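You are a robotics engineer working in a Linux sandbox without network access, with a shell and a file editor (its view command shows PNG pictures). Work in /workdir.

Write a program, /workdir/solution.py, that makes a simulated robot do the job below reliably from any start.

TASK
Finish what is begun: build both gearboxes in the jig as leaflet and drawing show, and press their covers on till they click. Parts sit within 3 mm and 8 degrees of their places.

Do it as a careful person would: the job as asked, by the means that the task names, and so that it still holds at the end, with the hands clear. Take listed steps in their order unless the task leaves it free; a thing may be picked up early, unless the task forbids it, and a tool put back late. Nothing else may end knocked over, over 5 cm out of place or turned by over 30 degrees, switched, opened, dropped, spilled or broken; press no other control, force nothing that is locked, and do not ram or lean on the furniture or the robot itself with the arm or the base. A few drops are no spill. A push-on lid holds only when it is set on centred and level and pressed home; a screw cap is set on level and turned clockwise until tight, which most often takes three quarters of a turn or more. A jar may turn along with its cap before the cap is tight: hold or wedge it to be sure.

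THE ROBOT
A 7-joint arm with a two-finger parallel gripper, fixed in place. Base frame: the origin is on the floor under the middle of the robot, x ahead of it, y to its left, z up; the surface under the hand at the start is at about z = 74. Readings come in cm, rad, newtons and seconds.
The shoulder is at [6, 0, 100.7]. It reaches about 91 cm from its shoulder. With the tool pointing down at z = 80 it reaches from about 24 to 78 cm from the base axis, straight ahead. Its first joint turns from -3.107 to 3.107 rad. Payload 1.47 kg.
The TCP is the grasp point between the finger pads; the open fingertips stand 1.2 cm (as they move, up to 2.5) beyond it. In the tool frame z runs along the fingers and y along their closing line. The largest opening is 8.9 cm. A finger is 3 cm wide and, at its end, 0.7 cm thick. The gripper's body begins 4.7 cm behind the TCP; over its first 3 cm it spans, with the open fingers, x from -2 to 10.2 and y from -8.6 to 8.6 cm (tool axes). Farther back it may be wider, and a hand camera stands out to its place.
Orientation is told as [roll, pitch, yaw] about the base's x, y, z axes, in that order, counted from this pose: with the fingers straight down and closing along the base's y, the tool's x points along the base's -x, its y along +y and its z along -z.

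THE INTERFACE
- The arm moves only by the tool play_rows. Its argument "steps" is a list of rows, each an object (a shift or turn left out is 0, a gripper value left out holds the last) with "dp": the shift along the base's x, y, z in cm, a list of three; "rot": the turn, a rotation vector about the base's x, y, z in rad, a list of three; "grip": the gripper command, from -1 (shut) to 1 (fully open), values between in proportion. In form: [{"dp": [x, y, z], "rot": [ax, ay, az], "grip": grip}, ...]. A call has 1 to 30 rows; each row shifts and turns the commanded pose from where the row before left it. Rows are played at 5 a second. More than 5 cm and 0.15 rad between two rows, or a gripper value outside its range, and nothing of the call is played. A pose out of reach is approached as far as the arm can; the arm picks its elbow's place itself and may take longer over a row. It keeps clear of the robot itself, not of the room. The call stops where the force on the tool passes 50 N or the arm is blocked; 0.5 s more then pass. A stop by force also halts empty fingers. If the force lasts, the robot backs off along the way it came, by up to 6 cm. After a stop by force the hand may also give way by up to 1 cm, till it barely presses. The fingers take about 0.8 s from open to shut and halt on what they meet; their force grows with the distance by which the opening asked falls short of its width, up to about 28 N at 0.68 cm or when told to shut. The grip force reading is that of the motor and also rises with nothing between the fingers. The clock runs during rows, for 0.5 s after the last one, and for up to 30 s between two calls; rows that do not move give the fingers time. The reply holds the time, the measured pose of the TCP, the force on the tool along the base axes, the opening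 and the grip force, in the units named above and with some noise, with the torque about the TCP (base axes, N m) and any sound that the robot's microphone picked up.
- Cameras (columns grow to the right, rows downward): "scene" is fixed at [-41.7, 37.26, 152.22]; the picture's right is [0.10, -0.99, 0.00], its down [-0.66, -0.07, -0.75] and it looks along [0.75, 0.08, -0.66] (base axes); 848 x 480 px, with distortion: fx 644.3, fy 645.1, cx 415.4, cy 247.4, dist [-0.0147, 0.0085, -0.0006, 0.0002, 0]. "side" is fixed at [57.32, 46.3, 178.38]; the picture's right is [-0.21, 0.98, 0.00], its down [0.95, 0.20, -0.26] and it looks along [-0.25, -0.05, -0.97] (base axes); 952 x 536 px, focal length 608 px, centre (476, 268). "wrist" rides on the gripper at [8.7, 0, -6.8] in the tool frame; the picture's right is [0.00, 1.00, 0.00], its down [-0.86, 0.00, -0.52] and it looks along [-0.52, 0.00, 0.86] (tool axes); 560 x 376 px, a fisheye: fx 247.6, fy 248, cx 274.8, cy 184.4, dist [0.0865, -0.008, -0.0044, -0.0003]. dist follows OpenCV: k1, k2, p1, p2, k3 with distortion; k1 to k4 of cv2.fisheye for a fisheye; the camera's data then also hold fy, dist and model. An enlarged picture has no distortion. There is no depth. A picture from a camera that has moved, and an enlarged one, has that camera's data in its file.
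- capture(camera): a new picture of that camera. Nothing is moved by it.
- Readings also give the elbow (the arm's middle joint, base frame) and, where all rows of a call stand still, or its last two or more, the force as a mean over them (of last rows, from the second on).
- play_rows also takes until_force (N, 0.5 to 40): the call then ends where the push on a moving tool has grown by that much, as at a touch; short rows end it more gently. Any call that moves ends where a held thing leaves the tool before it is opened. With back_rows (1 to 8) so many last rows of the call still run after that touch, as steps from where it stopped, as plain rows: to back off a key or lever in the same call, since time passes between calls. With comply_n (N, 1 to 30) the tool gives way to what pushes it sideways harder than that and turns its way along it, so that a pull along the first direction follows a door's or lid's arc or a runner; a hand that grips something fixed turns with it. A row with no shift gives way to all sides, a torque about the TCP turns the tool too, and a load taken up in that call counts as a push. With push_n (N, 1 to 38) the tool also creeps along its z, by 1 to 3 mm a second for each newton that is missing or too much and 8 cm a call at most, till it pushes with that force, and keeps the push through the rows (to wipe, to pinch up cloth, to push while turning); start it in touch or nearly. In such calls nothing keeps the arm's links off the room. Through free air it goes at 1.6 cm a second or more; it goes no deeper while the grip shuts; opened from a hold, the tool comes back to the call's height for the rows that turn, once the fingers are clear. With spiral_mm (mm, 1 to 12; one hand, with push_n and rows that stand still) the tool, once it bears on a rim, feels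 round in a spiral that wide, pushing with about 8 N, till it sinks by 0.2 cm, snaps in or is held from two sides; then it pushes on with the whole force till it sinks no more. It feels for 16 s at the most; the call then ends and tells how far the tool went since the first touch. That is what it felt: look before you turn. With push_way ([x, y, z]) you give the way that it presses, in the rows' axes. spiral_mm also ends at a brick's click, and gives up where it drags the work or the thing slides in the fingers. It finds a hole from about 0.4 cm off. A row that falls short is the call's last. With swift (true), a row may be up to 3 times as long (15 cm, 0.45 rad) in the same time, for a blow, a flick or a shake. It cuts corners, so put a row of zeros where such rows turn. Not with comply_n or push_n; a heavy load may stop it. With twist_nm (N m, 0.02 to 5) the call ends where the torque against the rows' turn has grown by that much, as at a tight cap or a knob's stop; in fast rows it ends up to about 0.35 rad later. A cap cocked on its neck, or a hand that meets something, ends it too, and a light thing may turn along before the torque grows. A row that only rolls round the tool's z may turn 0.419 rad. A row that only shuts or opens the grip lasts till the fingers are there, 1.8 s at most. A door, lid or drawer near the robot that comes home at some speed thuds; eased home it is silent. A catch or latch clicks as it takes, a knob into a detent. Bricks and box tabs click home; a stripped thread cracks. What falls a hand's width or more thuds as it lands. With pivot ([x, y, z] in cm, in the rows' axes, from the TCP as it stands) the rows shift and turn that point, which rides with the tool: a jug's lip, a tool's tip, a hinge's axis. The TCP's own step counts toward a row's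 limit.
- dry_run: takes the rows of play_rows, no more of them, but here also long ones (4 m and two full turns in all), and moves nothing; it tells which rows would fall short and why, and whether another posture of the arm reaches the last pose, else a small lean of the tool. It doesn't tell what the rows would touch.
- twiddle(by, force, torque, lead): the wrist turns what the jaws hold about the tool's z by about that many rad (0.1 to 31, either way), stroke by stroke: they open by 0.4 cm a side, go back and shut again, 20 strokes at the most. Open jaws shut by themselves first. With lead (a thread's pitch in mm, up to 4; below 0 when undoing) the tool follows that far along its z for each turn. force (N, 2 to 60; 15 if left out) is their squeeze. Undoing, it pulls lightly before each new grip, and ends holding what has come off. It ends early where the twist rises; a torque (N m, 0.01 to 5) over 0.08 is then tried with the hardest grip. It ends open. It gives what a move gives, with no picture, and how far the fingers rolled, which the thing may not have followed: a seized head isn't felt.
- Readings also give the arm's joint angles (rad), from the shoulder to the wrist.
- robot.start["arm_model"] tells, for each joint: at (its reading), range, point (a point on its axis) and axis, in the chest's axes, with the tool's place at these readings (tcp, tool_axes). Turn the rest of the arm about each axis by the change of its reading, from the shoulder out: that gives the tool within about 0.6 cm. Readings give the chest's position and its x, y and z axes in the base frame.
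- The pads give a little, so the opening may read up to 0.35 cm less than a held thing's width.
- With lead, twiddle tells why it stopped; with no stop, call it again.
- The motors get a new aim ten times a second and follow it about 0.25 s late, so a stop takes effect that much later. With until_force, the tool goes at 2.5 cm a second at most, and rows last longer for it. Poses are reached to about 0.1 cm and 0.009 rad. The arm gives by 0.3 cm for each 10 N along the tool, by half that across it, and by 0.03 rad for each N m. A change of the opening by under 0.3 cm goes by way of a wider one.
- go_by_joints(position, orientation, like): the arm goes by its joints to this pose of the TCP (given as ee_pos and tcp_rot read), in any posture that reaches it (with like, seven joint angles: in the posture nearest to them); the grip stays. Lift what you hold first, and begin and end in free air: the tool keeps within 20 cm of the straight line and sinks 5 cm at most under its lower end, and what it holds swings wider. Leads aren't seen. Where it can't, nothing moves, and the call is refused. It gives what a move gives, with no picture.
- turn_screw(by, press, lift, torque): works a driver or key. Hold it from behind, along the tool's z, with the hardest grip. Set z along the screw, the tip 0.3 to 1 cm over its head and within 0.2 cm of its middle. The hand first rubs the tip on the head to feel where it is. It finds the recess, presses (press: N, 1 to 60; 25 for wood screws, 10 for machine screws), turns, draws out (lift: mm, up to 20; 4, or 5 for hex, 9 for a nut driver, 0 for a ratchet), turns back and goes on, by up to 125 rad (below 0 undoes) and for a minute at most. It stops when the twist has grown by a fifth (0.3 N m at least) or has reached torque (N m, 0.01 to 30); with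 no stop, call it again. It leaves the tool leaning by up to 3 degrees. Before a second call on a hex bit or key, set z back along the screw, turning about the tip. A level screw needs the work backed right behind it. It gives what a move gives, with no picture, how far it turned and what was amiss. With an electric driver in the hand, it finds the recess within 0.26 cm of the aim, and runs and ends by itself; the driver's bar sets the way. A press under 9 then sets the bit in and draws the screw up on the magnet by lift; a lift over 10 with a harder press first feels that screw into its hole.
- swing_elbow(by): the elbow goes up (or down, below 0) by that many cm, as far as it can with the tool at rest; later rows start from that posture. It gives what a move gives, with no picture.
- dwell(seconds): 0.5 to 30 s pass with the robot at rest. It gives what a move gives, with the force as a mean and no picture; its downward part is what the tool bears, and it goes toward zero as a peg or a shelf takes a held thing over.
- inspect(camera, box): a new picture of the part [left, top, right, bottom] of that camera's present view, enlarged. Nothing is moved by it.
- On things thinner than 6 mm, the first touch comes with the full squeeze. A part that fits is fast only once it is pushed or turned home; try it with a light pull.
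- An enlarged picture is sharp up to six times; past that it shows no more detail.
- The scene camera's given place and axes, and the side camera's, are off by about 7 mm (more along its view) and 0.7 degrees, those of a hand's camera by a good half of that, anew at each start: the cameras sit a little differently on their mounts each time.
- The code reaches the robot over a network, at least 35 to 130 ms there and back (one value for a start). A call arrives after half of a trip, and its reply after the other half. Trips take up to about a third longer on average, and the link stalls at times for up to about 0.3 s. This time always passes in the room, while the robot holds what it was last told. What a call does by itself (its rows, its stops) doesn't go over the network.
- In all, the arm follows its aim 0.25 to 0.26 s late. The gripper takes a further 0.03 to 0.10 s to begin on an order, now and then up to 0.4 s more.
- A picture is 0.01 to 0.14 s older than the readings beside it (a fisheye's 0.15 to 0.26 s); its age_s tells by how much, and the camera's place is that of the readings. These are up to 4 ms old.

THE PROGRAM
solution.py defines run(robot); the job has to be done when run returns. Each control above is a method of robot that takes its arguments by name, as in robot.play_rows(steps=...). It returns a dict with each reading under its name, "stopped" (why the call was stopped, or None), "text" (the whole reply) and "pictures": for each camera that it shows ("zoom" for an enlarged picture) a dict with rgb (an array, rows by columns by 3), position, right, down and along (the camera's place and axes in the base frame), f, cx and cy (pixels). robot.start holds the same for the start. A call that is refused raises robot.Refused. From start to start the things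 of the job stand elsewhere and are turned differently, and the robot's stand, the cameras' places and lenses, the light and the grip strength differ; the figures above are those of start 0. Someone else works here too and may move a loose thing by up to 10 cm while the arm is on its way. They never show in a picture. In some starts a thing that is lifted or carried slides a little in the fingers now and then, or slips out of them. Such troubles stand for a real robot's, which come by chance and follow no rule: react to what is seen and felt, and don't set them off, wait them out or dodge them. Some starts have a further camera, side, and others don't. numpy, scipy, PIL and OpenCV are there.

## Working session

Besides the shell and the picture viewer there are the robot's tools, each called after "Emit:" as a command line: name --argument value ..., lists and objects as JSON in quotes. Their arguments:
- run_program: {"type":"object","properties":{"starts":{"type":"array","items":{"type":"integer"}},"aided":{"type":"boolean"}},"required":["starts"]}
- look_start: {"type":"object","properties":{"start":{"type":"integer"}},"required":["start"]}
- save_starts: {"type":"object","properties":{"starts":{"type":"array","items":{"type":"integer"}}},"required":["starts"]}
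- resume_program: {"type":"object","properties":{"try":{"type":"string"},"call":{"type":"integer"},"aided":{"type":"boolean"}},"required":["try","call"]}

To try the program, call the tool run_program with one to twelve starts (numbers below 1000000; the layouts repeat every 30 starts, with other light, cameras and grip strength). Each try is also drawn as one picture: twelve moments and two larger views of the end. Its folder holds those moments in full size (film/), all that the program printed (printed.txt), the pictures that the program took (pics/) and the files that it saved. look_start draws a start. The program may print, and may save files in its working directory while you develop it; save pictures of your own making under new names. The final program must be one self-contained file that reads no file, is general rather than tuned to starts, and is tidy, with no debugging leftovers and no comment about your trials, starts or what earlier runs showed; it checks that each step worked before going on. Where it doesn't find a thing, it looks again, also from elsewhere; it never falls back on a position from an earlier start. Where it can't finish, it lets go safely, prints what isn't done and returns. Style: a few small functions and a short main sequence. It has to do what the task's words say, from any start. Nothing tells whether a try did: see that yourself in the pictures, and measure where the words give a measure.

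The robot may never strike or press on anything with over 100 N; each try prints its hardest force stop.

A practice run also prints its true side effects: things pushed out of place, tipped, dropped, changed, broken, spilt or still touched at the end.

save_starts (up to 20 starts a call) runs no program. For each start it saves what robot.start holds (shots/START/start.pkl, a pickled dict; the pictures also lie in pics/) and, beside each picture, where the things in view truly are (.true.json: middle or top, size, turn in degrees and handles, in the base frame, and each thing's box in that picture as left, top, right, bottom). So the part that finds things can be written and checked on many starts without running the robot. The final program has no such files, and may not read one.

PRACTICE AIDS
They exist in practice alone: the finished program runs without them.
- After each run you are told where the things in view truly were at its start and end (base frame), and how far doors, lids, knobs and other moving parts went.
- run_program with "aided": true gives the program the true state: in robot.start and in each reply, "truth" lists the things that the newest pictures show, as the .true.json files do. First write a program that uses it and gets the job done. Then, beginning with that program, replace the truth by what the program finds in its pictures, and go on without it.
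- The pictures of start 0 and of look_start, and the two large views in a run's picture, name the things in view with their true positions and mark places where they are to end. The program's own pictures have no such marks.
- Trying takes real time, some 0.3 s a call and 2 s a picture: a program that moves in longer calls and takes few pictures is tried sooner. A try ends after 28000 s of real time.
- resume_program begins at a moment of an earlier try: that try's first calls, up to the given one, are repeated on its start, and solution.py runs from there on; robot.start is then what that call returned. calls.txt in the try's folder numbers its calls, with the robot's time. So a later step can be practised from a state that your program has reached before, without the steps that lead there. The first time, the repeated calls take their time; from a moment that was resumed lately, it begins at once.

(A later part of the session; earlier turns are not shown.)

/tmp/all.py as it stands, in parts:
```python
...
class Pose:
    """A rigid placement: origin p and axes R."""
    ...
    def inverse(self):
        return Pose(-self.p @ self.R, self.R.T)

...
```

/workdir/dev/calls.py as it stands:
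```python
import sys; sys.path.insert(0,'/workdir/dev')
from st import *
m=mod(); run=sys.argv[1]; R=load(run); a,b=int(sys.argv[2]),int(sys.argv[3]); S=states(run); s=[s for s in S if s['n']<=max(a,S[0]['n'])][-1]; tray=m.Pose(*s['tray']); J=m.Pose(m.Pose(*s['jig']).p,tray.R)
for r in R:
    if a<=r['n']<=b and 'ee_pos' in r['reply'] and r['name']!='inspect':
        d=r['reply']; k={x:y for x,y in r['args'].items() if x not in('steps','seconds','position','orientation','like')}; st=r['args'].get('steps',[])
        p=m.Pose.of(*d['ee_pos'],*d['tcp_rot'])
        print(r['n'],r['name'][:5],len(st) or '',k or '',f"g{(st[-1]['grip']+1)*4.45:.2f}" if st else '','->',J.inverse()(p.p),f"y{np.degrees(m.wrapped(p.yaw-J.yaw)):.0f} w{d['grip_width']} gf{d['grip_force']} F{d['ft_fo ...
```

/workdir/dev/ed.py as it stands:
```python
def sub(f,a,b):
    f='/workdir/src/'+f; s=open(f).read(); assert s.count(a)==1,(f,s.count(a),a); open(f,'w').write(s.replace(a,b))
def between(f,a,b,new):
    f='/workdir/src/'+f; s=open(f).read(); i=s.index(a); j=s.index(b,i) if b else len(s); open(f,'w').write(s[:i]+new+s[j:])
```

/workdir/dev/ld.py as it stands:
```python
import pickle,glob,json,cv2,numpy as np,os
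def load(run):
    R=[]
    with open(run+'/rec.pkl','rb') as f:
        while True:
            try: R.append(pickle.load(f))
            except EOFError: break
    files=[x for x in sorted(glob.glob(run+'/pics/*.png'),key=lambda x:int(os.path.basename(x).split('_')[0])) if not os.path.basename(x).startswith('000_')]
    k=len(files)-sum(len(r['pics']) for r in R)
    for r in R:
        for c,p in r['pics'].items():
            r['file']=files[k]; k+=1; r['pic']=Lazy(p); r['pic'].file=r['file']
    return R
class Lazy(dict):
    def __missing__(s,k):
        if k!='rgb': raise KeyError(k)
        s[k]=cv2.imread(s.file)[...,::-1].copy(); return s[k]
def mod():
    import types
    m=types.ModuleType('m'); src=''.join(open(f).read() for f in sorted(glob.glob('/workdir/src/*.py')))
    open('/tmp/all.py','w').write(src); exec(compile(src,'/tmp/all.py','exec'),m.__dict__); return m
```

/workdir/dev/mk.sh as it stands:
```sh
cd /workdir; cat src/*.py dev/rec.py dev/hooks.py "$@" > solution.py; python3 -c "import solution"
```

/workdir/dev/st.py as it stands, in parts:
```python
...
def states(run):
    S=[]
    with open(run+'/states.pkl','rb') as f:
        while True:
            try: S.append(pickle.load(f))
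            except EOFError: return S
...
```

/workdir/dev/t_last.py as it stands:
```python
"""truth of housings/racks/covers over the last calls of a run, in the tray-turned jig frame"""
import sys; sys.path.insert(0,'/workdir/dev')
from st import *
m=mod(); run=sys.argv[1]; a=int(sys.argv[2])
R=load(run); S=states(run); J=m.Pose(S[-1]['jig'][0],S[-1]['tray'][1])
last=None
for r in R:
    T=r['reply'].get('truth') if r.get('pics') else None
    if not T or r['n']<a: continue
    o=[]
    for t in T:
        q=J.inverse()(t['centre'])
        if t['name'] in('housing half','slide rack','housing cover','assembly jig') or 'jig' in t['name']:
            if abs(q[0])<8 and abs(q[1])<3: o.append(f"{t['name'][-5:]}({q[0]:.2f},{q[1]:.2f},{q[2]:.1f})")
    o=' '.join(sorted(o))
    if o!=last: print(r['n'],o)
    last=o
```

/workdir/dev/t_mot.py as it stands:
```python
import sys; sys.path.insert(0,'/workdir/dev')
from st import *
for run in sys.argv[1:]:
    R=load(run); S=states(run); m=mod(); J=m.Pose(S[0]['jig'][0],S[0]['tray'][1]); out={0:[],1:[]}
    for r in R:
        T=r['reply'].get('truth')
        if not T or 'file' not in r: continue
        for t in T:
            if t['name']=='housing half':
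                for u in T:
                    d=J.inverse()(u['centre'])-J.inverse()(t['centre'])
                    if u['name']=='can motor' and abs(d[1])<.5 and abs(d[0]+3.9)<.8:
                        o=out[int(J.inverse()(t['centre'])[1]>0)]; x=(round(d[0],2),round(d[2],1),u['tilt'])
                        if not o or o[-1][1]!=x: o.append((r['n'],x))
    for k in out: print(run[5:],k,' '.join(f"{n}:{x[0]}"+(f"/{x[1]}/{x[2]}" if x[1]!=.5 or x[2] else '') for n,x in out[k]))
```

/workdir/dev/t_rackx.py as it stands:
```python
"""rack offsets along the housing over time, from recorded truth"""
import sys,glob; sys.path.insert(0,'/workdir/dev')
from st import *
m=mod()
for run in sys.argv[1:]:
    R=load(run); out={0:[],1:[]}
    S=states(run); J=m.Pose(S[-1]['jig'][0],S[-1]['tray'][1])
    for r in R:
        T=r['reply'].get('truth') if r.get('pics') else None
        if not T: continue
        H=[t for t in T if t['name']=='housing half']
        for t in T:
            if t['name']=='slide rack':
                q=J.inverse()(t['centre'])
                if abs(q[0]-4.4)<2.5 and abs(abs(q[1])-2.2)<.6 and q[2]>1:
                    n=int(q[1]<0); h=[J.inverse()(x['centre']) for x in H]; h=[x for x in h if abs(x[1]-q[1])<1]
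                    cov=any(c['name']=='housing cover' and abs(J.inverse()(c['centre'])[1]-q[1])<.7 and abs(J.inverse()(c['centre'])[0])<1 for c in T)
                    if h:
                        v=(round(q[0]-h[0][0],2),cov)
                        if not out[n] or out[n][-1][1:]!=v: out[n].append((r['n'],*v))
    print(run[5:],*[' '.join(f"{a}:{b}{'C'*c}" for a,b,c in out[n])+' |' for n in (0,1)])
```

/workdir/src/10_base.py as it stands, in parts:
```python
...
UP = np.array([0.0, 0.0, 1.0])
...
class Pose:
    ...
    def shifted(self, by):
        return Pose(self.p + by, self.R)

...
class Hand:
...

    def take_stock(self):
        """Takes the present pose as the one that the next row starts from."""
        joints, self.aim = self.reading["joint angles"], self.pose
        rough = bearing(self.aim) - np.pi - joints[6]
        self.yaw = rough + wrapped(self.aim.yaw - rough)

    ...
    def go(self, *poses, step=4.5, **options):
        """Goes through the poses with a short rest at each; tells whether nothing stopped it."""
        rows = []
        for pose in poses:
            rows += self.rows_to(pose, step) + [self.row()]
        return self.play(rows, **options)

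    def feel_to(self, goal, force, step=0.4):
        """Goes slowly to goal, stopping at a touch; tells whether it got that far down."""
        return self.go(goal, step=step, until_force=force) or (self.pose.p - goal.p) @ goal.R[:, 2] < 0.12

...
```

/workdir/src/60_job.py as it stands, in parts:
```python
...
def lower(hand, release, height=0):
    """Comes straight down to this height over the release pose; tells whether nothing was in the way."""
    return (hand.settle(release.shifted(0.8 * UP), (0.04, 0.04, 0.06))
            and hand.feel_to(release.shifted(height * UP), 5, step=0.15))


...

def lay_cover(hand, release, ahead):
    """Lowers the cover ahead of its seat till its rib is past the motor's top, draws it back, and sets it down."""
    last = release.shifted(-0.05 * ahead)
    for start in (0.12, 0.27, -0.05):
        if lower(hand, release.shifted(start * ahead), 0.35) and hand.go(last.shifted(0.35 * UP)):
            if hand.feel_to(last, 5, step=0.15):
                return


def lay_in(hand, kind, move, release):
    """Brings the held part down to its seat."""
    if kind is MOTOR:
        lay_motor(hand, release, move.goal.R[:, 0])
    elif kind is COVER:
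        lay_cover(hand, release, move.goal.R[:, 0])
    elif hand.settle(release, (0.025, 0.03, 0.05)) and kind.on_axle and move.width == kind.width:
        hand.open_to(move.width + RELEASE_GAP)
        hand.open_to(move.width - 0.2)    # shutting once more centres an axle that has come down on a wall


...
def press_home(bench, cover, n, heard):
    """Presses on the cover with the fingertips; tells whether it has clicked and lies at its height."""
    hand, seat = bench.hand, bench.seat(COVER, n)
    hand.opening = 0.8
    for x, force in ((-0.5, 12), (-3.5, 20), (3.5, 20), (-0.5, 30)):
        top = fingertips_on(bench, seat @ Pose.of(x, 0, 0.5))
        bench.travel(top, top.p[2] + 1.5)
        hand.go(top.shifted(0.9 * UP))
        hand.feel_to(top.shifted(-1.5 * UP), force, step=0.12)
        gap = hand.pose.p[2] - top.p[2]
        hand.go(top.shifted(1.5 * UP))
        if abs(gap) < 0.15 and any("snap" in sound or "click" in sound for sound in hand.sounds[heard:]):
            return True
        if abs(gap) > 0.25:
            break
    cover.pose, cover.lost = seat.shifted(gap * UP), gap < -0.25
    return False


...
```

```bash
cd /workdir; cat > dev/t_cov.py <<'EOF'
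"""heights and forces while covers are laid"""
import sys; sys.path.insert(0,'/workdir/dev')
from st import *
m=mod()
for run in sys.argv[1:]:
    R=load(run); S=states(run); J=m.Pose(S[-1]['jig'][0],S[-1]['tray'][1])
    line=[];pick=None
    for r in R:
        d=r['reply']
        if r['name']!='play_rows': continue
        p=J.inverse()(d['ee_pos']); held=2.5<d['grip_width']<2.7 and d['grip_force']>5
        if held and pick is None: pick=p[2]
        if held and abs(p[0])<1.5 and abs(p[1])<3 and p[2]<5.45:
            line.append(f"{r['n']}:x{p[0]:.2f},z{p[2]:.2f},F{d['ft_force'][2]:.0f}"+'!'*bool(d['stopped'])+'SNAP'*('heard' in d['text']))
        if not held:
            if line: print(run[5:],f'pick{pick:.2f}',*line, f'-> z{p[2]:.2f}'+'SNAP'*('heard' in d['text']))
            line=[];pick=None
EOF
python3 dev/t_cov.py runs/029_* runs/030_* runs/026_*
```

```text
029_start56 pick2.84 800:x-0.08,z5.11,F-1 801:x-0.21,z5.10,F0 802:x-0.22,z4.95,F3 -> z4.75
029_start56 pick2.88 905:x0.06,z5.30,F2 906:x-0.03,z5.28,F4 907:x-0.05,z5.28,F2! 911:x0.18,z5.17,F0 912:x-0.11,z5.17,F0 913:x-0.13,z5.01,F3 -> z4.80
029_start59 pick2.82 629:x0.11,z5.10,F-0 630:x-0.13,z5.11,F-1 631:x-0.14,z4.91,F3 -> z4.81
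029_start59 pick2.86 715:x-0.03,z5.23,F-1 716:x-0.23,z5.23,F1 717:x-0.18,z5.09,F-1!SNAP 753:x-0.31,z5.30,F2 754:x-0.30,z5.26,F2 755:x-0.33,z5.10,F-0! -> z5.10
029_start60 pick2.82 635:x-0.04,z5.12,F-1 636:x-0.13,z5.14,F0 637:x-0.24,z4.93,F4 -> z4.96
029_start60 pick2.80 715:x-0.03,z5.34,F3 716:x-0.06,z5.31,F3 717:x-0.06,z5.24,F1!SNAP 752:x-0.11,z5.29,F2 753:x-0.11,z5.29,F2 754:x-0.11,z5.26,F1! -> z5.26
029_start65 pick2.82 604:x-0.14,z5.21,F0 605:x-0.24,z5.22,F-1 606:x-0.24,z4.92,F3 -> z4.83
029_start65 pick2.84 683:x-0.10,z5.12,F0 684:x-0.19,z5.10,F-0 685:x-0.25,z4.93,F4 -> z4.72
030_start56 pick2.80 705:x-0.26,z5.17,F0 706:x-0.41,z5.18,F0 707:x-0.37,z4.87,F2 -> z4.79
030_start56 pick2.83 788:x-0.17,z5.20,F0 789:x-0.35,z5.12,F1 790:x-0.41,z4.98,F1!SNAP 808:x-0.07,z5.26,F1 809:x-0.09,z5.18,F0 810:x-0.10,z4.98,F-0! 814:x-0.25,z5.17,F-1 815:x-0.25,z5.18,F-1 816:x-0.30,z4.97,F4 -> z4.97
030_start59 pick2.73 736:x-0.04,z5.18,F-1 737:x-0.26,z5.18,F-1 738:x-0.34,z4.84,F0 -> z4.84
030_start59 pick2.81 821:x-0.07,z5.13,F0 822:x-0.16,z5.22,F-0 823:x-0.29,z4.93,F3 -> z4.82
030_start62 pick2.85 746:x-0.21,z5.13,F1 747:x-0.37,z5.14,F1 748:x-0.42,z5.01,F4SNAP -> z5.02
030_start62 pick2.80 831:x-0.21,z5.20,F0 832:x-0.52,z5.20,F-0 833:x-0.49,z4.91,F3 -> z4.79
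030_start63 pick2.88 655:x0.01,z5.13,F0 656:x-0.12,z5.23,F0 657:x-0.13,z4.87,F-1!SNAP -> z4.88
030_start63 pick2.87 739:x-0.13,z5.26,F3 740:x-0.17,z5.27,F3 741:x-0.22,z5.16,F0!SNAP -> z5.76Traceback (most recent call last):
  File "/workdir/dev/t_cov.py", line 6, in <module>
    R=load(run); S=states(run); J=m.Pose(S[-1]['jig'][0],S[-1]['tray'][1])
  File "/workdir/dev/ld.py", line 4, in load
    with open(run+'/rec.pkl','rb') as f:
         ~~~~^^^^^^^^^^^^^^^^^^^^^
FileNotFoundError: [Errno 2] No such file or directory: 'runs/026_start56/rec.pkl'
```

```bash
cd /workdir; python3 - <<'EOF'
import sys; sys.path.insert(0,'dev')
from ed import *
between('60_job.py','def lay_cover(','def lay_in(','''def lay_cover(hand, release, ahead):
    """Lowers the cover ahead of its seat till its rib is past the motor's top, draws it back, and sets it down."""
    last, heard = release.shifted(-0.05 * ahead), len(hand.sounds)
    for start in (0.12, 0.27, -0.05):
        down = (lower(hand, release.shifted(start * ahead), 0.35) and hand.go(last.shifted(0.35 * UP))
                and hand.feel_to(last, 5, step=0.15))
        if down or hand.heard_click(heard):
            return


''')
sub('60_job.py','any("snap" in sound or "click" in sound for sound in hand.sounds[heard:])','hand.heard_click(heard)')
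sub('10_base.py','''    def take_stock(self):''','''    def heard_click(self, since):
        """Whether there was a click among the sounds from this one on."""
        return any("snap" in sound or "click" in sound for sound in self.sounds[since:])

    def take_stock(self):''')
EOF
bash dev/mk.sh; awk 'length>120' src/*.py; df -h /workdir | tail -1
```

```text
/dev/vda        252G  6.0G   76G   8% /
```

Emit:
run_program --starts '[66,67,68,69,70,71,72,73]' --aided true

```text
start 66: the program ran to its end; ended at 1271 s after 826 calls; force stops 0; side effects: none; picture: runs/031_start66/film.png
truly, at the start (base frame, cm): housing half middle [57.2, 30.2, 75.4], turned -45.0 degrees; can motor middle [32.6, 59.0, 74.8], turned 113.0 degrees; crown wheel middle [40.1, 52.7, 75.6], turned -45.0 degrees; stop pawl middle [43.2, 49.6, 75.5], turned -45.0 degrees; step wheel middle [46.3, 46.4, 75.6], turned -45.0 degrees; cam wheel middle [49.4, 43.3, 75.6], turned -45.0 degrees; slide rack middle [44.5, 34.7, 74.3], turned 141.0 degrees; housing half middle [54.0, 27.0, 75.4], turned -45.0 degrees; can motor middle [61.3, 12.6, 74.8], turned 66.0 degrees; crown wheel middle [36.6, 49.1, 75.6], turned -45.0 degrees; stop pawl middle [39.7, 46.0, 75.5], turned -45.0 degrees; step wheel middle [42.8, 42.9, 75.6], turned -45.0 degrees; cam wheel middle [45.9, 39.8, 75.6], turned -45.0 degrees; slide rack middle [55.6, 5.0, 74.3], turned -7.0 degrees; housing cover middle [62.5, 34.2, 74.5], turned 143.0 degrees; housing cover middle [80.7, 9.1, 74.5], turned 8.0 degrees
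truly, at the end (base frame, cm): housing half middle [57.2, 30.3, 75.4], turned -45.0 degrees; can motor middle [51.5, 29.9, 75.9], turned -45.0 degrees; crown wheel middle [56.0, 31.4, 75.8], turned -46.0 degrees; stop pawl middle [57.4, 30.1, 75.7], turned -44.0 degrees; step wheel middle [56.7, 30.8, 75.8], turned -45.0 degrees; cam wheel middle [55.0, 26.3, 75.8], turned 136.0 degrees; slide rack middle [57.2, 24.1, 75.4], turned -45.0 degrees; housing half middle [54.1, 27.2, 75.4], turned -45.0 degrees; can motor middle [54.5, 33.0, 75.9], turned -45.0 degrees; crown wheel middle [52.9, 28.4, 75.8], turned -45.0 degrees; stop pawl middle [54.3, 27.1, 75.7], turned -45.0 degrees; step wheel middle [53.6, 27.8, 75.8], turned -45.0 degrees; cam wheel middle [58.1, 29.3, 75.8], turned -45.0 degrees; slide rack middle [60.3, 27.2, 75.4], turned -45.0 degrees; housing cover middle [57.2, 30.3, 76.5], turned -45.0 degrees; housing cover middle [54.1, 27.2, 76.5], turned -45.0 degrees
Both gearboxes are built, and their covers have clicked on.

start 67: the program ran to its end; ended at 1232 s after 798 calls; force stops 0; side effects: none; picture: runs/031_start67/film.png
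truly, at the start (base frame, cm): housing half middle [57.2, 30.2, 75.4], turned -45.0 degrees; can motor middle [39.5, 24.6, 74.8], turned -45.0 degrees; crown wheel middle [40.1, 52.7, 75.6], turned -45.0 degrees; stop pawl middle [43.2, 49.6, 75.5], turned -45.0 degrees; step wheel middle [46.3, 46.4, 75.6], turned -45.0 degrees; cam wheel middle [49.4, 43.3, 75.6], turned -45.0 degrees; slide rack middle [53.0, 38.7, 74.3], turned -170.0 degrees; housing half middle [54.0, 27.0, 75.4], turned -45.0 degrees; can motor middle [46.5, 26.7, 74.8], turned -29.0 degrees; crown wheel middle [36.6, 49.1, 75.6], turned -45.0 degrees; stop pawl middle [39.7, 46.0, 75.5], turned -45.0 degrees; step wheel middle [42.8, 42.9, 75.6], turned -45.0 degrees; cam wheel middle [45.9, 39.8, 75.6], turned -45.0 degrees; slide rack middle [50.7, 22.0, 74.3], turned 22.0 degrees; housing cover middle [72.1, 13.0, 74.5], turned -139.0 degrees; housing cover middle [52.1, 13.8, 74.5], turned -113.0 degrees
truly, at the end (base frame, cm): housing half middle [57.3, 30.2, 75.4], turned -45.0 degrees; can motor middle [51.3, 29.8, 75.9], turned -45.0 degrees; crown wheel middle [56.0, 31.4, 75.8], turned -45.0 degrees; stop pawl middle [57.5, 29.9, 75.7], turned -45.0 degrees; step wheel middle [56.8, 30.7, 75.8], turned -45.0 degrees; cam wheel middle [54.9, 26.3, 75.8], turned -43.0 degrees; slide rack middle [57.1, 24.0, 75.4], turned -44.0 degrees; housing half middle [54.1, 27.2, 75.4], turned -45.0 degrees; can motor middle [54.6, 32.8, 75.9], turned -45.0 degrees; crown wheel middle [52.9, 28.4, 75.8], turned 135.0 degrees; stop pawl middle [54.3, 27.0, 75.7], turned -45.0 degrees; step wheel middle [53.6, 27.7, 75.8], turned -45.0 degrees; cam wheel middle [58.1, 29.3, 75.8], turned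 -45.0 degrees; slide rack middle [60.3, 27.2, 75.4], turned -45.0 degrees; housing cover middle [54.1, 27.2, 76.5], turned -45.0 degrees; housing cover middle [57.3, 30.2, 76.5], turned -45.0 degrees
Both gearboxes are built, and their covers have clicked on.

start 68: the program ran to its end; ended at 1217 s after 789 calls; force stops 0; side effects: none; picture: runs/031_start68/film.png
truly, at the start (base frame, cm): housing half middle [43.0, 30.2, 75.4], turned -45.0 degrees; can motor middle [35.9, 17.3, 74.8], turned 134.0 degrees; crown wheel middle [26.0, 52.7, 75.6], turned -45.0 degrees; stop pawl middle [29.1, 49.6, 75.5], turned -45.0 degrees; step wheel middle [32.2, 46.5, 75.6], turned -45.0 degrees; cam wheel middle [35.3, 43.3, 75.6], turned -45.0 degrees; slide rack middle [30.8, 32.1, 74.3], turned -84.0 degrees; housing half middle [39.9, 27.1, 75.4], turned -45.0 degrees; can motor middle [13.0, 55.3, 74.8], turned -4.0 degrees; crown wheel middle [22.4, 49.1, 75.6], turned -45.0 degrees; stop pawl middle [25.5, 46.0, 75.5], turned -45.0 degrees; step wheel middle [28.6, 42.9, 75.6], turned -45.0 degrees; cam wheel middle [31.8, 39.8, 75.6], turned -45.0 degrees; slide rack middle [52.4, 3.5, 74.3], turned -111.0 degrees; housing cover middle [54.4, 22.2, 74.5], turned 132.0 degrees; housing cover middle [43.4, 7.5, 74.5], turned 73.0 degrees
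truly, at the end (base frame, cm): housing half middle [43.0, 30.3, 75.4], turned -45.0 degrees; can motor middle [40.4, 33.0, 75.9], turned -45.0 degrees; crown wheel middle [41.8, 31.5, 75.8], turned -46.0 degrees; stop pawl middle [40.1, 27.0, 75.7], turned -44.0 degrees; step wheel middle [42.6, 30.8, 75.8], turned -45.0 degrees; cam wheel middle [43.9, 29.4, 75.8], turned -45.0 degrees; slide rack middle [46.1, 27.1, 75.4], turned -45.0 degrees; housing half middle [39.9, 27.2, 75.4], turned -45.0 degrees; can motor middle [37.3, 29.9, 75.9], turned -45.0 degrees; crown wheel middle [38.8, 28.4, 75.8], turned -44.0 degrees; stop pawl middle [43.2, 30.1, 75.7], turned -44.0 degrees; step wheel middle [39.4, 27.7, 75.8], turned -47.0 degrees; cam wheel middle [40.8, 26.3, 75.8], turned -45.0 degrees; slide rack middle [42.9, 24.0, 75.4], turned -45.0 degrees; housing cover middle [39.9, 27.2, 76.5], turned -45.0 degrees; housing cover middle [43.0, 30.3, 76.5], turned -45.0 degrees
Both gearboxes are built, and their covers have clicked on.

start 69: the program ran to its end; ended at 1219 s after 792 calls; force stops 0; side effects: none; picture: runs/031_start69/film.png
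truly, at the start (base frame, cm): housing half middle [43.0, 44.3, 75.4], turned -45.0 degrees; can motor middle [34.9, 64.2, 74.8], turned -59.0 degrees; crown wheel middle [26.0, 66.8, 75.6], turned -45.0 degrees; stop pawl middle [29.1, 63.7, 75.5], turned -45.0 degrees; step wheel middle [32.2, 60.6, 75.6], turned -45.0 degrees; cam wheel middle [35.3, 57.5, 75.6], turned -45.0 degrees; slide rack middle [68.8, 22.0, 74.3], turned 158.0 degrees; housing half middle [39.9, 41.2, 75.4], turned -45.0 degrees; can motor middle [25.8, 42.7, 74.8], turned 114.0 degrees; crown wheel middle [22.4, 63.3, 75.6], turned -45.0 degrees; stop pawl middle [25.5, 60.2, 75.5], turned -45.0 degrees; step wheel middle [28.6, 57.1, 75.6], turned -45.0 degrees; cam wheel middle [31.8, 53.9, 75.6], turned -45.0 degrees; slide rack middle [60.2, 20.8, 74.3], turned 162.0 degrees; housing cover middle [33.4, 34.3, 74.5], turned 158.0 degrees; housing cover middle [49.8, 25.7, 74.5], turned -25.0 degrees
truly, at the end (base frame, cm): housing half middle [43.0, 44.5, 75.4], turned -45.0 degrees; can motor middle [40.3, 47.1, 75.9], turned -45.0 degrees; crown wheel middle [38.9, 42.4, 75.8], turned -45.0 degrees; step wheel middle [39.6, 41.7, 75.8], turned -45.0 degrees; cam wheel middle [43.9, 43.6, 75.8], turned -45.0 degrees; slide rack middle [43.0, 38.2, 75.4], turned -44.0 degrees; housing half middle [40.1, 41.2, 75.4], turned -45.0 degrees; can motor middle [37.4, 44.0, 75.9], turned -44.0 degrees; crown wheel middle [41.9, 45.7, 75.8], turned -46.0 degrees; stop pawl middle [43.2, 44.2, 75.7], turned -45.0 degrees; cam wheel middle [40.9, 40.3, 75.8], turned -45.0 degrees; slide rack middle [46.1, 41.3, 75.4], turned -45.0 degrees; housing cover middle [40.1, 41.2, 76.5],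 turned -44.0 degrees; housing cover middle [43.0, 44.5, 76.5], turned -45.0 degrees; gearbox drawing middle [68.1, 46.2, 87.3], turned -49.0 degrees; gearbox leaflet middle [38.8, 80.1, 87.3], turned -44.0 degrees
Both gearboxes are built, and their covers have clicked on.

start 70: the program ran to its end; ended at 1129 s after 780 calls; force stops 0; side effects: none; picture: runs/031_start70/film.png
truly, at the start (base frame, cm): housing half middle [39.5, 33.7, 75.4], turned -45.0 degrees; can motor middle [38.5, 41.3, 74.8], turned 31.0 degrees; crown wheel middle [22.4, 56.2, 75.6], turned -45.0 degrees; stop pawl middle [25.5, 53.1, 75.5], turned -45.0 degrees; step wheel middle [28.6, 50.0, 75.6], turned -45.0 degrees; cam wheel middle [31.8, 46.9, 75.6], turned -45.0 degrees; slide rack middle [49.0, 34.1, 74.3], turned 108.0 degrees; housing half middle [36.4, 30.6, 75.4], turned -45.0 degrees; can motor middle [30.1, 28.4, 74.8], turned -101.0 degrees; crown wheel middle [18.9, 52.7, 75.6], turned -45.0 degrees; stop pawl middle [22.0, 49.6, 75.5], turned -45.0 degrees; step wheel middle [25.1, 46.5, 75.6], turned -45.0 degrees; cam wheel middle [28.2, 43.3, 75.6], turned -45.0 degrees; slide rack middle [28.0, 21.6, 74.3], turned -99.0 degrees; housing cover middle [42.2, 14.7, 74.5], turned -142.0 degrees; housing cover middle [52.8, 21.9, 74.5], turned -28.0 degrees
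truly, at the end (base frame, cm): housing half middle [39.5, 33.9, 75.4], turned -45.0 degrees; can motor middle [36.8, 36.5, 75.9], turned -43.0 degrees; crown wheel middle [38.3, 35.1, 75.8], turned -45.0 degrees; stop pawl middle [36.6, 30.5, 75.7], turned -44.0 degrees; slide rack middle [42.6, 30.7, 75.4], turned -45.0 degrees; housing half middle [36.4, 30.7, 75.4], turned -45.0 degrees; can motor middle [33.8, 33.5, 75.9], turned -45.0 degrees; crown wheel middle [35.2, 32.0, 75.8], turned -43.0 degrees; stop pawl middle [39.7, 33.6, 75.7], turned -45.0 degrees; step wheel middle [35.9, 31.3, 75.8], turned -45.0 degrees; cam wheel middle [37.3, 29.8, 75.8], turned -45.0 degrees; slide rack middle [39.5, 27.6, 75.4], turned -45.0 degrees; housing cover middle [39.5, 33.9, 76.5], turned -45.0 degrees; housing cover middle [36.4, 30.7, 76.5], turned -45.0 degrees; gearbox drawing middle [75.8, 31.9, 87.3], turned -44.0 degrees; gearbox leaflet middle [34.9, 67.6, 87.3], turned -53.0 degrees
Both gearboxes are built, and their covers have clicked on.

start 71: the program ran to its end; ended at 1193 s after 783 calls; force stops 0; side effects: none; picture: runs/031_start71/film.png
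truly, at the start (base frame, cm): housing half middle [43.0, 30.2, 75.4], turned -45.0 degrees; can motor middle [40.9, 39.5, 74.8], turned 97.0 degrees; crown wheel middle [26.0, 52.7, 75.6], turned -45.0 degrees; stop pawl middle [29.1, 49.6, 75.5], turned -45.0 degrees; step wheel middle [32.2, 46.5, 75.6], turned -45.0 degrees; cam wheel middle [35.3, 43.3, 75.6], turned -45.0 degrees; slide rack middle [38.7, 20.7, 74.3], turned -30.0 degrees; housing half middle [39.9, 27.1, 75.4], turned -45.0 degrees; can motor middle [29.5, 29.7, 74.8], turned 109.0 degrees; crown wheel middle [22.4, 49.1, 75.6], turned -45.0 degrees; stop pawl middle [25.5, 46.0, 75.5], turned -45.0 degrees; step wheel middle [28.6, 42.9, 75.6], turned -45.0 degrees; cam wheel middle [31.8, 39.8, 75.6], turned -45.0 degrees; slide rack middle [67.1, 7.0, 74.3], turned -178.0 degrees; housing cover middle [54.4, 28.3, 74.5], turned 160.0 degrees; housing cover middle [53.3, 5.2, 74.5], turned -100.0 degrees
truly, at the end (base frame, cm): housing half middle [43.2, 30.2, 75.4], turned -45.0 degrees; can motor middle [40.5, 32.9, 75.9], turned -45.0 degrees; crown wheel middle [41.9, 31.4, 75.8], turned -45.0 degrees; stop pawl middle [40.2, 26.9, 75.7], turned -44.0 degrees; slide rack middle [43.0, 24.1, 75.4], turned -44.0 degrees; housing half middle [40.0, 27.1, 75.4], turned -44.0 degrees; can motor middle [37.3, 29.7, 75.9], turned -45.0 degrees; crown wheel middle [38.7, 28.2, 75.8], turned -44.0 degrees; stop pawl middle [43.4, 30.0, 75.7], turned -44.0 degrees; slide rack middle [46.2, 27.2, 75.4], turned -45.0 degrees; housing cover middle [40.0, 27.1, 76.5], turned -45.0 degrees; housing cover middle [43.2, 30.2, 76.5], turned -45.0 degrees; gearbox drawing middle [75.1, 29.3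, 87.3], turned -45.0 degrees; gearbox leaflet middle [42.3, 65.0, 87.3], turned -41.0 degrees
Both gearboxes are built, and their covers have clicked on.

start 72: the program ran to its end; ended at 1255 s after 794 calls; force stops 0; side effects: none; picture: runs/031_start72/film.png
truly, at the start (base frame, cm): housing half middle [50.1, 30.2, 75.4], turned -45.0 degrees; can motor middle [15.3, 48.7, 74.8], turned -70.0 degrees; crown wheel middle [33.0, 52.7, 75.6], turned -45.0 degrees; stop pawl middle [36.1, 49.6, 75.5], turned -45.0 degrees; step wheel middle [39.3, 46.4, 75.6], turned -45.0 degrees; cam wheel middle [42.4, 43.3, 75.6], turned -45.0 degrees; slide rack middle [55.6, 17.2, 74.3], turned 159.0 degrees; housing half middle [47.0, 27.1, 75.4], turned -45.0 degrees; can motor middle [15.4, 37.0, 74.8], turned -4.0 degrees; crown wheel middle [29.5, 49.1, 75.6], turned -45.0 degrees; stop pawl middle [32.6, 46.0, 75.5], turned -45.0 degrees; step wheel middle [35.7, 42.9, 75.6], turned -45.0 degrees; cam wheel middle [38.8, 39.8, 75.6], turned -45.0 degrees; slide rack middle [50.9, 3.9, 74.3], turned 25.0 degrees; housing cover middle [42.1, 15.0, 74.5], turned 99.0 degrees; housing cover middle [79.0, 5.3, 74.5], turned 29.0 degrees
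truly, at the end (base frame, cm): housing half middle [50.2, 30.2, 75.4], turned -45.0 degrees; can motor middle [44.4, 29.8, 75.9], turned -45.0 degrees; crown wheel middle [49.1, 31.4, 75.8], turned -46.0 degrees; stop pawl middle [47.3, 27.0, 75.7], turned -45.0 degrees; step wheel middle [49.7, 30.8, 75.8], turned -45.0 degrees; cam wheel middle [51.1, 29.3, 75.8], turned -45.0 degrees; slide rack middle [52.2, 22.0, 75.1], turned -41.0 degrees; housing half middle [47.1, 27.1, 75.4], turned -45.0 degrees; can motor middle [47.6, 32.9, 75.9], turned -45.0 degrees; crown wheel middle [45.9, 28.4, 75.8], turned -45.0 degrees; stop pawl middle [50.5, 30.0, 75.7], turned -44.0 degrees; step wheel middle [46.6, 27.7, 75.8], turned -45.0 degrees; cam wheel middle [47.9, 26.2, 75.8], turned -45.0 degrees; slide rack middle [53.2, 27.2, 75.4], turned -45.0 degrees; housing cover middle [50.2, 30.2, 76.5], turned -45.0 degrees; housing cover middle [47.1, 27.1, 76.5], turned -45.0 degrees
Stopped, as a rack stands out from under its cover, and doesn't slide in. Not done: cover 2

start 73: the program ran to its end; ended at 1203 s after 796 calls; force stops 0; side effects: none; picture: runs/031_start73/film.png
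truly, at the start (base frame, cm): housing half middle [46.5, 40.8, 75.4], turned -45.0 degrees; can motor middle [40.4, 48.7, 74.8], turned 31.0 degrees; crown wheel middle [29.5, 63.3, 75.6], turned -45.0 degrees; stop pawl middle [32.6, 60.2, 75.5], turned -45.0 degrees; step wheel middle [35.7, 57.1, 75.6], turned -45.0 degrees; cam wheel middle [38.8, 54.0, 75.6], turned -45.0 degrees; slide rack middle [64.2, 11.6, 74.3], turned 140.0 degrees; housing half middle [43.4, 37.7, 75.4], turned -45.0 degrees; can motor middle [34.8, 35.7, 74.8], turned 57.0 degrees; crown wheel middle [26.0, 59.8, 75.6], turned -45.0 degrees; stop pawl middle [29.1, 56.6, 75.5], turned -45.0 degrees; step wheel middle [32.2, 53.5, 75.6], turned -45.0 degrees; cam wheel middle [35.3, 50.4, 75.6], turned -45.0 degrees; slide rack middle [52.2, 18.8, 74.3], turned -63.0 degrees; housing cover middle [43.6, 25.9, 74.5], turned 176.0 degrees; housing cover middle [61.3, 30.6, 74.5], turned 88.0 degrees
truly, at the end (base frame, cm): housing half middle [46.6, 40.9, 75.4], turned -45.0 degrees; can motor middle [40.7, 40.5, 75.9], turned -46.0 degrees; crown wheel middle [45.4, 42.0, 75.8], turned -45.0 degrees; stop pawl middle [43.6, 37.7, 75.7], turned -45.0 degrees; slide rack middle [49.6, 37.7, 75.4], turned -45.0 degrees; housing half middle [43.4, 37.9, 75.4], turned -45.0 degrees; can motor middle [44.0, 43.5, 75.9], turned -45.0 degrees; crown wheel middle [42.2, 39.0, 75.8], turned -45.0 degrees; stop pawl middle [46.8, 40.7, 75.7], turned -44.0 degrees; slide rack middle [46.4, 34.7, 75.4], turned -45.0 degrees; housing cover middle [46.6, 40.9, 76.5], turned -45.0 degrees; housing cover middle [43.4, 37.9, 76.5], turned -45.0 degrees; gearbox drawing middle [80.2, 41.4, 87.3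], turned -39.0 degrees; gearbox leaflet middle [43.7, 69.4, 87.3], turned -48.0 degrees
Both gearboxes are built, and their covers have clicked on.
```

```bash
cd /workdir; python3 dev/brief.py runs/031_*; python3 dev/t_rackx.py runs/031_*; python3 dev/t_cov.py runs/031_*; tail -32 runs/031_start72/log.txt | cut -c1-230
```

```text
== 031_start66 [826 1271s] end 179 Both gearboxes are built, and their covers have clicked on.
    cam1 437:NONE 437:sweep 450:stage 459:PICK FAILED 468:stage | cove0 650:ERR0.4 | cove1 750:stage 796:touch
== 031_start67 [798 1232s] end 166 Both gearboxes are built, and their covers have clicked on.
    moto0 75:NONE 75:sweep | crow0 194:hi0.17 203:sqT 219:hi0.16 228:sqT | crow1 286:hi0.17 295:sqT
== 031_start68 [789 1217s] end 135 Both gearboxes are built, and their covers have clicked on.
    moto0 85:touch 95:touch | crow1 238:hi0.17 247:sqT | cove0 647:ERR0.4 | cove1 774:touch 782:touch
== 031_start69 [792 1219s] end 145 Both gearboxes are built, and their covers have clicked on.
    moto1 117:stage | crow1 245:hi0.17 254:sqT | cove0 690:touch
== 031_start70 [780 1129s] end 136 Both gearboxes are built, and their covers have clicked on.
    cove1 777:touch
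== 031_start71 [783 1193s] end 158 Both gearboxes are built, and their covers have clicked on.
    moto1 131:touch | rack0 508:NONE 508:sweep 512:sweep | cove0 680:touch | cove1 780:touch
== 031_start72 [794 1255s] end 144 Stopped, as a rack stands out from under its cover, and does
    cove1 712:stage 764:touch 769:touch 782:touch 787:touch 791:touch
== 031_start73 [796 1203s] end 156 Both gearboxes are built, and their covers have clicked on.
    moto1 114:stage | crow1 241:hi0.18 250:sqT 279:hi0.17 288:sqT | cove0 687:touch 701:touch | cove1 760:touch 775:touch 789:touch
031_start66 567:4.38 635:4.31 675:4.53C 683:4.45C 697:4.38C | 602:4.6 707:4.45 799:4.6C 807:4.45C 821:4.38C |
031_start67 625:4.38 771:4.31C 779:4.24C | 587:4.45 658:4.38 689:4.53C 697:4.45C 703:4.38C |
031_start68 563:4.38 632:4.45 669:4.53C 677:4.38C 683:4.45C | 599:4.38 762:4.53C 770:4.45C 776:4.38C |
031_start69 595:4.45 765:4.45C 773:4.38C 779:4.45C | 557:4.45 610:4.38 670:4.31C 678:4.17C |
031_start70 548:4.45 617:4.38 651:4.45C 659:4.31C 665:4.45C | 584:4.45 713:4.38 753:4.38C |
031_start71 571:4.38 674:4.31C 682:4.17C 688:4.24C | 608:4.38 724:4.45 756:4.45C 764:4.31C 770:4.24C |
031_start72 538:4.31 647:4.31C 655:4.24C 661:4.31C 669:4.24C | 581:4.24 |
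031_start73 576:4.31 681:4.38C | 615:4.31 695:4.24 769:4.45C 783:4.38C |
031_start66 pick2.79 670:x-0.13,z5.16,F-0 671:x-0.21,z5.05,F-1 672:x-0.36,z4.92,F2 -> z4.84
031_start66 pick2.80 794:x-0.26,z5.22,F0 795:x-0.43,z5.10,F-0 796:x-0.43,z4.94,F0! -> z4.94
031_start67 pick2.84 684:x-0.18,z5.15,F0 685:x-0.37,z5.15,F0 686:x-0.34,z4.92,F3 -> z4.79
031_start67 pick2.80 766:x-0.21,z5.17,F-0 767:x-0.29,z5.16,F-0 768:x-0.35,z4.90,F2 -> z4.84
031_start68 pick2.84 664:x-0.16,z5.16,F1 665:x-0.32,z5.13,F-0 666:x-0.37,z4.94,F3 -> z4.86
031_start68 pick2.83 757:x-0.36,z5.10,F0 758:x-0.48,z5.13,F0 759:x-0.45,z4.84,F3SNAP -> z4.74
031_start69 pick2.78 665:x-0.28,z5.19,F-1 666:x-0.52,z5.18,F1 667:x-0.54,z4.87,F2 -> z4.78
031_start69 pick2.78 760:x-0.11,z5.23,F-1 761:x-0.31,z5.22,F0 762:x-0.33,z4.93,F0 -> z4.82
031_start70 pick2.79 646:x-0.14,z5.18,F1 647:x-0.34,z5.19,F0 648:x-0.31,z4.93,F1 -> z4.91
031_start70 pick2.80 748:x-0.01,z5.21,F-0 749:x-0.18,z5.23,F-1 750:x-0.21,z4.90,F2 -> z4.82
031_start71 pick2.87 669:x-0.30,z5.13,F-0 670:x-0.37,z5.14,F-0 671:x-0.37,z4.98,F4 -> z4.82
031_start71 pick2.80 751:x-0.18,z5.31,F2 752:x-0.31,z5.30,F1 753:x-0.19,z4.92,F0 -> z4.82
031_start72 pick2.85 642:x-0.09,z5.23,F-1 643:x-0.32,z5.23,F1 644:x-0.31,z4.97,F2 -> z4.86
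031_start72 pick2.84 754:x-0.26,z5.18,F1 755:x-0.48,z5.19,F1 756:x-0.45,z4.95,F2 -> z4.86
031_start73 pick2.81 676:x-0.12,z5.21,F0 677:x-0.24,z5.22,F1 678:x-0.24,z4.93,F2 -> z4.86
031_start73 pick2.81 758:x-0.18,z5.24,F0 759:x-0.39,z5.21,F0 760:x-0.42,z5.19,F1! 764:x-0.07,z5.27,F-1 765:x-0.40,z5.26,F-1 766:x-0.37,z4.89,F2 -> z4.81
[595 951s]   felt cam wheel 0.01
[599 957s]   felt stop pawl 0.02
[603 963s]   felt step wheel 0.04
[607 968s]   felt crown wheel 0.03
[611 974s]   felt motor 0.61
[620 984s]   housing [0.27 2.41 0.  ] y0 0.1 err [0.02 0.03]
[629 997s]   measure cover [  5.12 -14.09   0.35] y144 tilt 1 like 0.87 1s err 0.1 z0.5 t0
[656 1043s]   SLID 0 0.5 h0.24 rac(0.00,0.07,z1.4,0d) cov(-0.07,0.07,z2.6,0d) => h0.10 rac(-0.07,0.00,z1.4,0d)
[659 1050s]    # stopped in row 14: the force on the tool changed by as much as was asked; the commanded pose now lies on the row's line, as far along as the tool got  ['heard: snap'] [50.05, 30.48, 79.49] 0.8
[660 1051s]   pressed ['heard: snap']
[670 1062s]   SLID 0 0.5 h0.10 rac(0.00,0.07,z1.4,0d) cov(0.00,0.00,z2.5,0d) => h0.10 rac(-0.07,0.00,z1.4,0d)
[670 1062s] install cover 1
[674 1068s]   felt rack -0.03
[678 1074s]   felt cam wheel 0.03
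[682 1080s]   felt stop pawl 0.02
[686 1086s]   felt step wheel 0.02
[690 1091s]   felt crown wheel 0.04
[694 1098s]   felt motor 0.52
[703 1108s]   housing [ 0.05 -1.99  0.  ] y-0 -0.3 err [-0.04  0.01]
[712 1122s]   measure cover [38.06  5.11  0.32] y74 tilt 5 like 0.88 1s err 0.2 z0.5 t0
[712 1122s] STAGE cover  w 2.60 pick [37.99  4.89  0.49] y-106 [ 0. 15.] release [28.85 -5.6   0.54] y-106 [ 0. 15.] tilt 0
[739 1172s]   measure cover [28.93 -5.39  0.35] y74 tilt 2 like 0.85 1s err 0.2 z0.5 t0
[764 1215s]    # stopped in row 8: the force on the tool changed by as much as was asked; the commanded pose now lies on the row's line, as far along as the tool got  [] [53.56, 21.17, 77.82] 0.01
[769 1224s]    # stopped in row 14: the force on the tool changed by as much as was asked; the commanded pose now lies on the row's line, as far along as the tool got  [] [53.65, 21.0, 77.73] 0.01
[772 1225s]   SLIDE FAILED 1 0.5 h0.10 rac(3.11,-0.07,z1.1,5d) cov(0.00,0.00,z2.6,0d) => h0.10 rac(3.54,0.07,z1.0,1d)
[775 1232s]    # stopped in row 14: the force on the tool changed by as much as was asked; the commanded pose now lies on the row's line, as far along as the tool got  ['heard: snap'] [46.74, 27.46, 79.49] 0.81
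[776 1233s]   pressed ['heard: snap']
[782 1240s]    # stopped in row 8: the force on the tool changed by as much as was asked; the commanded pose now lies on the row's line, as far along as the tool got  [] [53.53, 20.98, 77.77] 0.02
[787 1248s]    # stopped in row 14: the force on the tool changed by as much as was asked; the commanded pose now lies on the row's line, as far along as the tool got  [] [53.52, 21.15, 77.84] 0.02
[790 1250s]   SLIDE FAILED 1 0.5 h0.10 rac(3.54,0.07,z1.0,1d) cov(0.00,0.00,z2.5,0d) => h0.10 rac(2.76,0.00,z1.2,3d)
[791 1251s]    # stopped in row 3: the force on the tool changed by as much as was asked; the commanded pose now lies on the row's line, as far along as the tool got  [] [54.0, 20.71, 77.56] 0.02
[794 1255s] end 144
```

```bash
cd /workdir; python3 dev/calls.py runs/031_start72 745 794 | cut -c1-170; python3 dev/t_last.py runs/031_start72 690; python3 dev/t_mot.py runs/031_*
```

```text
745 play_ 4  g3.60 -> [28.83 -5.77  2.89] y-106 w3.53 gf0.0 F[0.2, -0.1, 0.4] 
746 play_ 4  g3.60 -> [28.82 -5.77  2.84] y-106 w3.53 gf0.1 F[-0.4, 0.0, -0.9] 
747 play_ 5  g2.10 -> [28.82 -5.77  2.84] y-106 w2.58 gf15.3 F[0.1, 1.0, 0.1] 
748 play_ 4 {'until_force': 15} g2.10 -> [28.7  -5.82  3.96] y-106 w2.58 gf15.5 F[0.2, -0.7, -0.1] 
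749 play_ 17  g2.10 -> [-0.41 -2.12  6.5 ] y-180 w2.58 gf15.7 F[-0.5, 0.7, 0.7] 
750 play_ 2  g2.10 -> [-0.38 -2.12  5.96] y-180 w2.58 gf14.8 F[-0.6, 0.5, -0.1] 
751 play_ 2 {'until_force': 5} g2.10 -> [-0.28 -2.05  5.89] y179 w2.58 gf15.8 F[0.1, -0.4, -0.9] 
752 play_ 4  g2.10 -> [-0.25 -2.03  5.58] y179 w2.58 gf15.3 F[0.0, -0.7, -0.7] 
753 play_ 4  g2.10 -> [-0.28 -1.98  5.65] y180 w2.58 gf15.6 F[-0.1, -0.2, -0.7] 
754 play_ 4 {'until_force': 5} g2.10 -> [-0.26 -2.    5.18] y180 w2.58 gf15.4 F[-0.8, -0.2, 0.7] 
755 play_ 2  g2.10 -> [-0.48 -1.99  5.19] y180 w2.58 gf15.2 F[0.4, 0.0, 1.1] 
756 play_ 4 {'until_force': 5} g2.10 -> [-0.45 -1.98  4.95] y180 w2.58 gf14.9 F[-0.2, 0.3, 2.4] 
757 play_ 3  g3.20 -> [-0.45 -1.97  4.86] y180 w3.24 gf0.0 F[-0.3, 0.2, 0.3] 
758 play_ 4  g3.20 -> [-0.34 -1.95  6.35] y180 w3.24 gf0.1 F[-0.4, -0.6, 0.1] 
761 play_ 6  g0.10 -> [10.37 -1.85  6.44] y180 w0.01 gf20.8 F[0.6, 0.5, 0.2] 
762 play_ 2  g0.10 -> [10.35 -1.86  4.83] y180 w0.01 gf20.9 F[0.6, 0.2, -1.0] 
763 play_ 4 {'until_force': 4} g0.10 -> [10.25 -1.78  3.63] y180 w0.01 gf20.9 F[0.1, 0.2, 0.2] 
764 play_ 8 {'until_force': 4} g0.10 -> [ 8.86 -1.63  3.82] y180 w0.01 gf21.1 F[-0.2, -0.4, 0.4] stopped in row 8: the force on the tool changed by
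765 play_ 2  g0.10 -> [ 9.51 -1.63  3.75] y180 w0.01 gf21.0 F[0.4, -0.5, -0.6] 
766 play_ 4  g0.10 -> [11.63 -1.78  6.53] y180 w0.01 gf20.9 F[0.1, 0.5, 0.1] 
767 play_ 2  g0.10 -> [11.7  -1.82  4.81] y180 w0.01 gf20.8 F[0.5, -0.5, -0.2] 
768 play_ 4 {'until_force': 4} g0.10 -> [11.82 -1.79  3.64] y180 w0.01 gf20.9 F[-0.1, 0.5, 0.6] 
769 play_ 14 {'until_force': 4} g0.10 -> [ 9.04 -1.68  3.73] y180 w0.01 gf21.1 F[-0.8, 0.1, -0.5] stopped in row 14: the force on the tool changed b
770 play_ 2  g0.10 -> [ 9.69 -1.76  3.69] y179 w0.01 gf21.1 F[0.5, -0.2, 0.4] 
773 play_ 6  g0.80 -> [-0.25 -2.15  6.8 ] y180 w0.81 gf0.0 F[-0.6, 0.0, -0.3] 
774 play_ 2  g0.80 -> [-0.25 -2.08  6.28] y179 w0.81 gf0.0 F[-0.1, 0.1, -0.5] 
775 play_ 21 {'until_force': 12} g0.80 -> [-0.41 -2.    5.49] y179 w0.81 gf0.2 F[-0.7, 0.0, 1.7] stopped in row 14: the force on the tool changed b
776 play_ 2  g0.80 -> [-0.37 -1.91  6.95] y180 w0.81 gf0.1 F[0.1, 0.0, -0.5] 
779 play_ 6  g0.10 -> [10.3  -1.72  6.35] y180 w0.02 gf20.8 F[0.3, 1.1, -0.4] 
780 play_ 2  g0.10 -> [10.2  -1.65  4.7 ] y180 w0.02 gf21.3 F[-0.7, 0.3, 0.7] 
781 play_ 4 {'until_force': 4} g0.10 -> [10.37 -1.73  3.56] y180 w0.02 gf21.1 F[0.7, -0.4, -0.5] 
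782 play_ 8 {'until_force': 4} g0.10 -> [ 8.97 -1.78  3.77] y180 w0.02 gf21.3 F[0.6, -0.2, 0.6] stopped in row 8: the force on the tool changed by
783 play_ 2  g0.10 -> [ 9.64 -1.84  3.71] y180 w0.02 gf21.0 F[0.3, -0.7, -0.5] 
784 play_ 4  g0.10 -> [11.87 -1.87  6.37] y180 w0.02 gf21.0 F[-0.2, -0.2, 0.0] 
785 play_ 2  g0.10 -> [11.8  -1.82  4.73] y180 w0.02 gf21.5 F[0.6, 0.1, -0.4] 
786 play_ 4 {'until_force': 4} g0.10 -> [11.79 -1.83  3.54] y180 w0.02 gf21.4 F[0.0, 0.3, 0.5] 
787 play_ 14 {'until_force': 4} g0.10 -> [ 8.85 -1.67  3.84] y180 w0.02 gf19.7 F[-0.6, 0.2, 1.2] stopped in row 14: the force on the tool changed b
788 play_ 2  g0.10 -> [ 9.46 -1.69  3.78] y180 w0.02 gf21.2 F[0.0, 0.0, 0.0] 
791 play_ 4 {'until_force': 4} g0.10 -> [ 9.5  -1.64  3.56] y180 w0.02 gf20.7 F[-0.1, -0.3, -0.3] stopped in row 3: the force on the tool changed by
792 play_ 3  g0.62 -> [ 9.6  -1.6   3.57] y180 w0.59 gf0.0 F[0.1, -0.5, 0.0] 
793 play_ 4  g0.62 -> [ 9.53 -1.58  5.13] y180 w0.59 gf0.1 F[0.4, 0.0, -1.2] 
794 play_ 4  g0.62 -> [ 9.62 -1.67 18.04] y180 w0.59 gf0.1 F[-0.1, 0.7, -0.6] 
697  half(0.10,-2.00,1.4)  half(0.10,2.38,1.4)  rack(4.34,-2.00,1.4) cover(0.10,2.38,2.5)
700  half(0.10,-2.00,1.4)  half(0.10,2.38,1.4)  rack(4.34,-2.00,1.4)  rack(4.34,2.38,1.4) cover(0.10,2.38,2.5)
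706  half(0.10,-2.00,1.4)  half(0.10,2.38,1.4)  rack(4.34,-2.00,1.4) cover(0.10,2.38,2.5)
759  half(0.10,-2.00,1.4)  half(0.10,2.38,1.4)  rack(4.34,2.38,1.4)  rack(7.52,-2.07,1.1) cover(0.10,-2.00,2.6) cover(0.10,2.38,2.5)
771  half(0.10,-2.00,1.4)  half(0.10,2.38,1.4)  rack(4.34,2.38,1.4)  rack(7.95,-1.93,1.0) cover(0.10,-2.00,2.6) cover(0.10,2.38,2.5)
777  half(0.10,-2.00,1.4)  half(0.10,2.38,1.4)  rack(4.34,2.38,1.4)  rack(7.95,-1.93,1.0) cover(0.10,-2.00,2.5) cover(0.10,2.38,2.5)
789  half(0.10,-2.00,1.4)  half(0.10,2.38,1.4)  rack(4.34,2.38,1.4)  rack(7.17,-2.00,1.2) cover(0.10,-2.00,2.5) cover(0.10,2.38,2.5)
031_start66 0 139:-3.89 799:-3.75
031_start66 1 99:-3.89 635:-3.96 675:-3.82 689:-3.75 697:-3.82
031_start67 0 109:-3.82 249:-3.75 431:-3.82 689:-3.75 703:-3.82
031_start67 1 146:-3.75 771:-3.82 779:-3.75
031_start68 0 144:-3.75 267:-3.82 762:-3.75 776:-3.82 784:-3.75
031_start68 1 104:-3.82 395:-3.75 632:-3.68 683:-3.75
031_start69 0 100:-3.89 207:-3.82 475:-3.75 670:-3.89
031_start69 1 169:-3.75 275:-3.89 730:-3.96 765:-3.82 773:-3.89 779:-3.75
031_start70 0 146:-3.75 713:-3.82 753:-3.75 767:-3.82
031_start70 1 108:-3.75 194:-3.82 665:-3.75
031_start71 0 140:-3.82 724:-3.75 764:-3.68 770:-3.75
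031_start71 1 101:-3.75 177:-3.82 256:-3.75 641:-3.68 674:-3.82
031_start72 0 139:-3.82 402:-3.75 759:-3.82
031_start72 1 102:-3.75 364:-3.82 438:-3.75 647:-3.82 655:-3.75
031_start73 0 158:-3.68 244:-3.82 769:-3.75
031_start73 1 99:-3.82 425:-3.75 648:-3.82 681:-3.68
```

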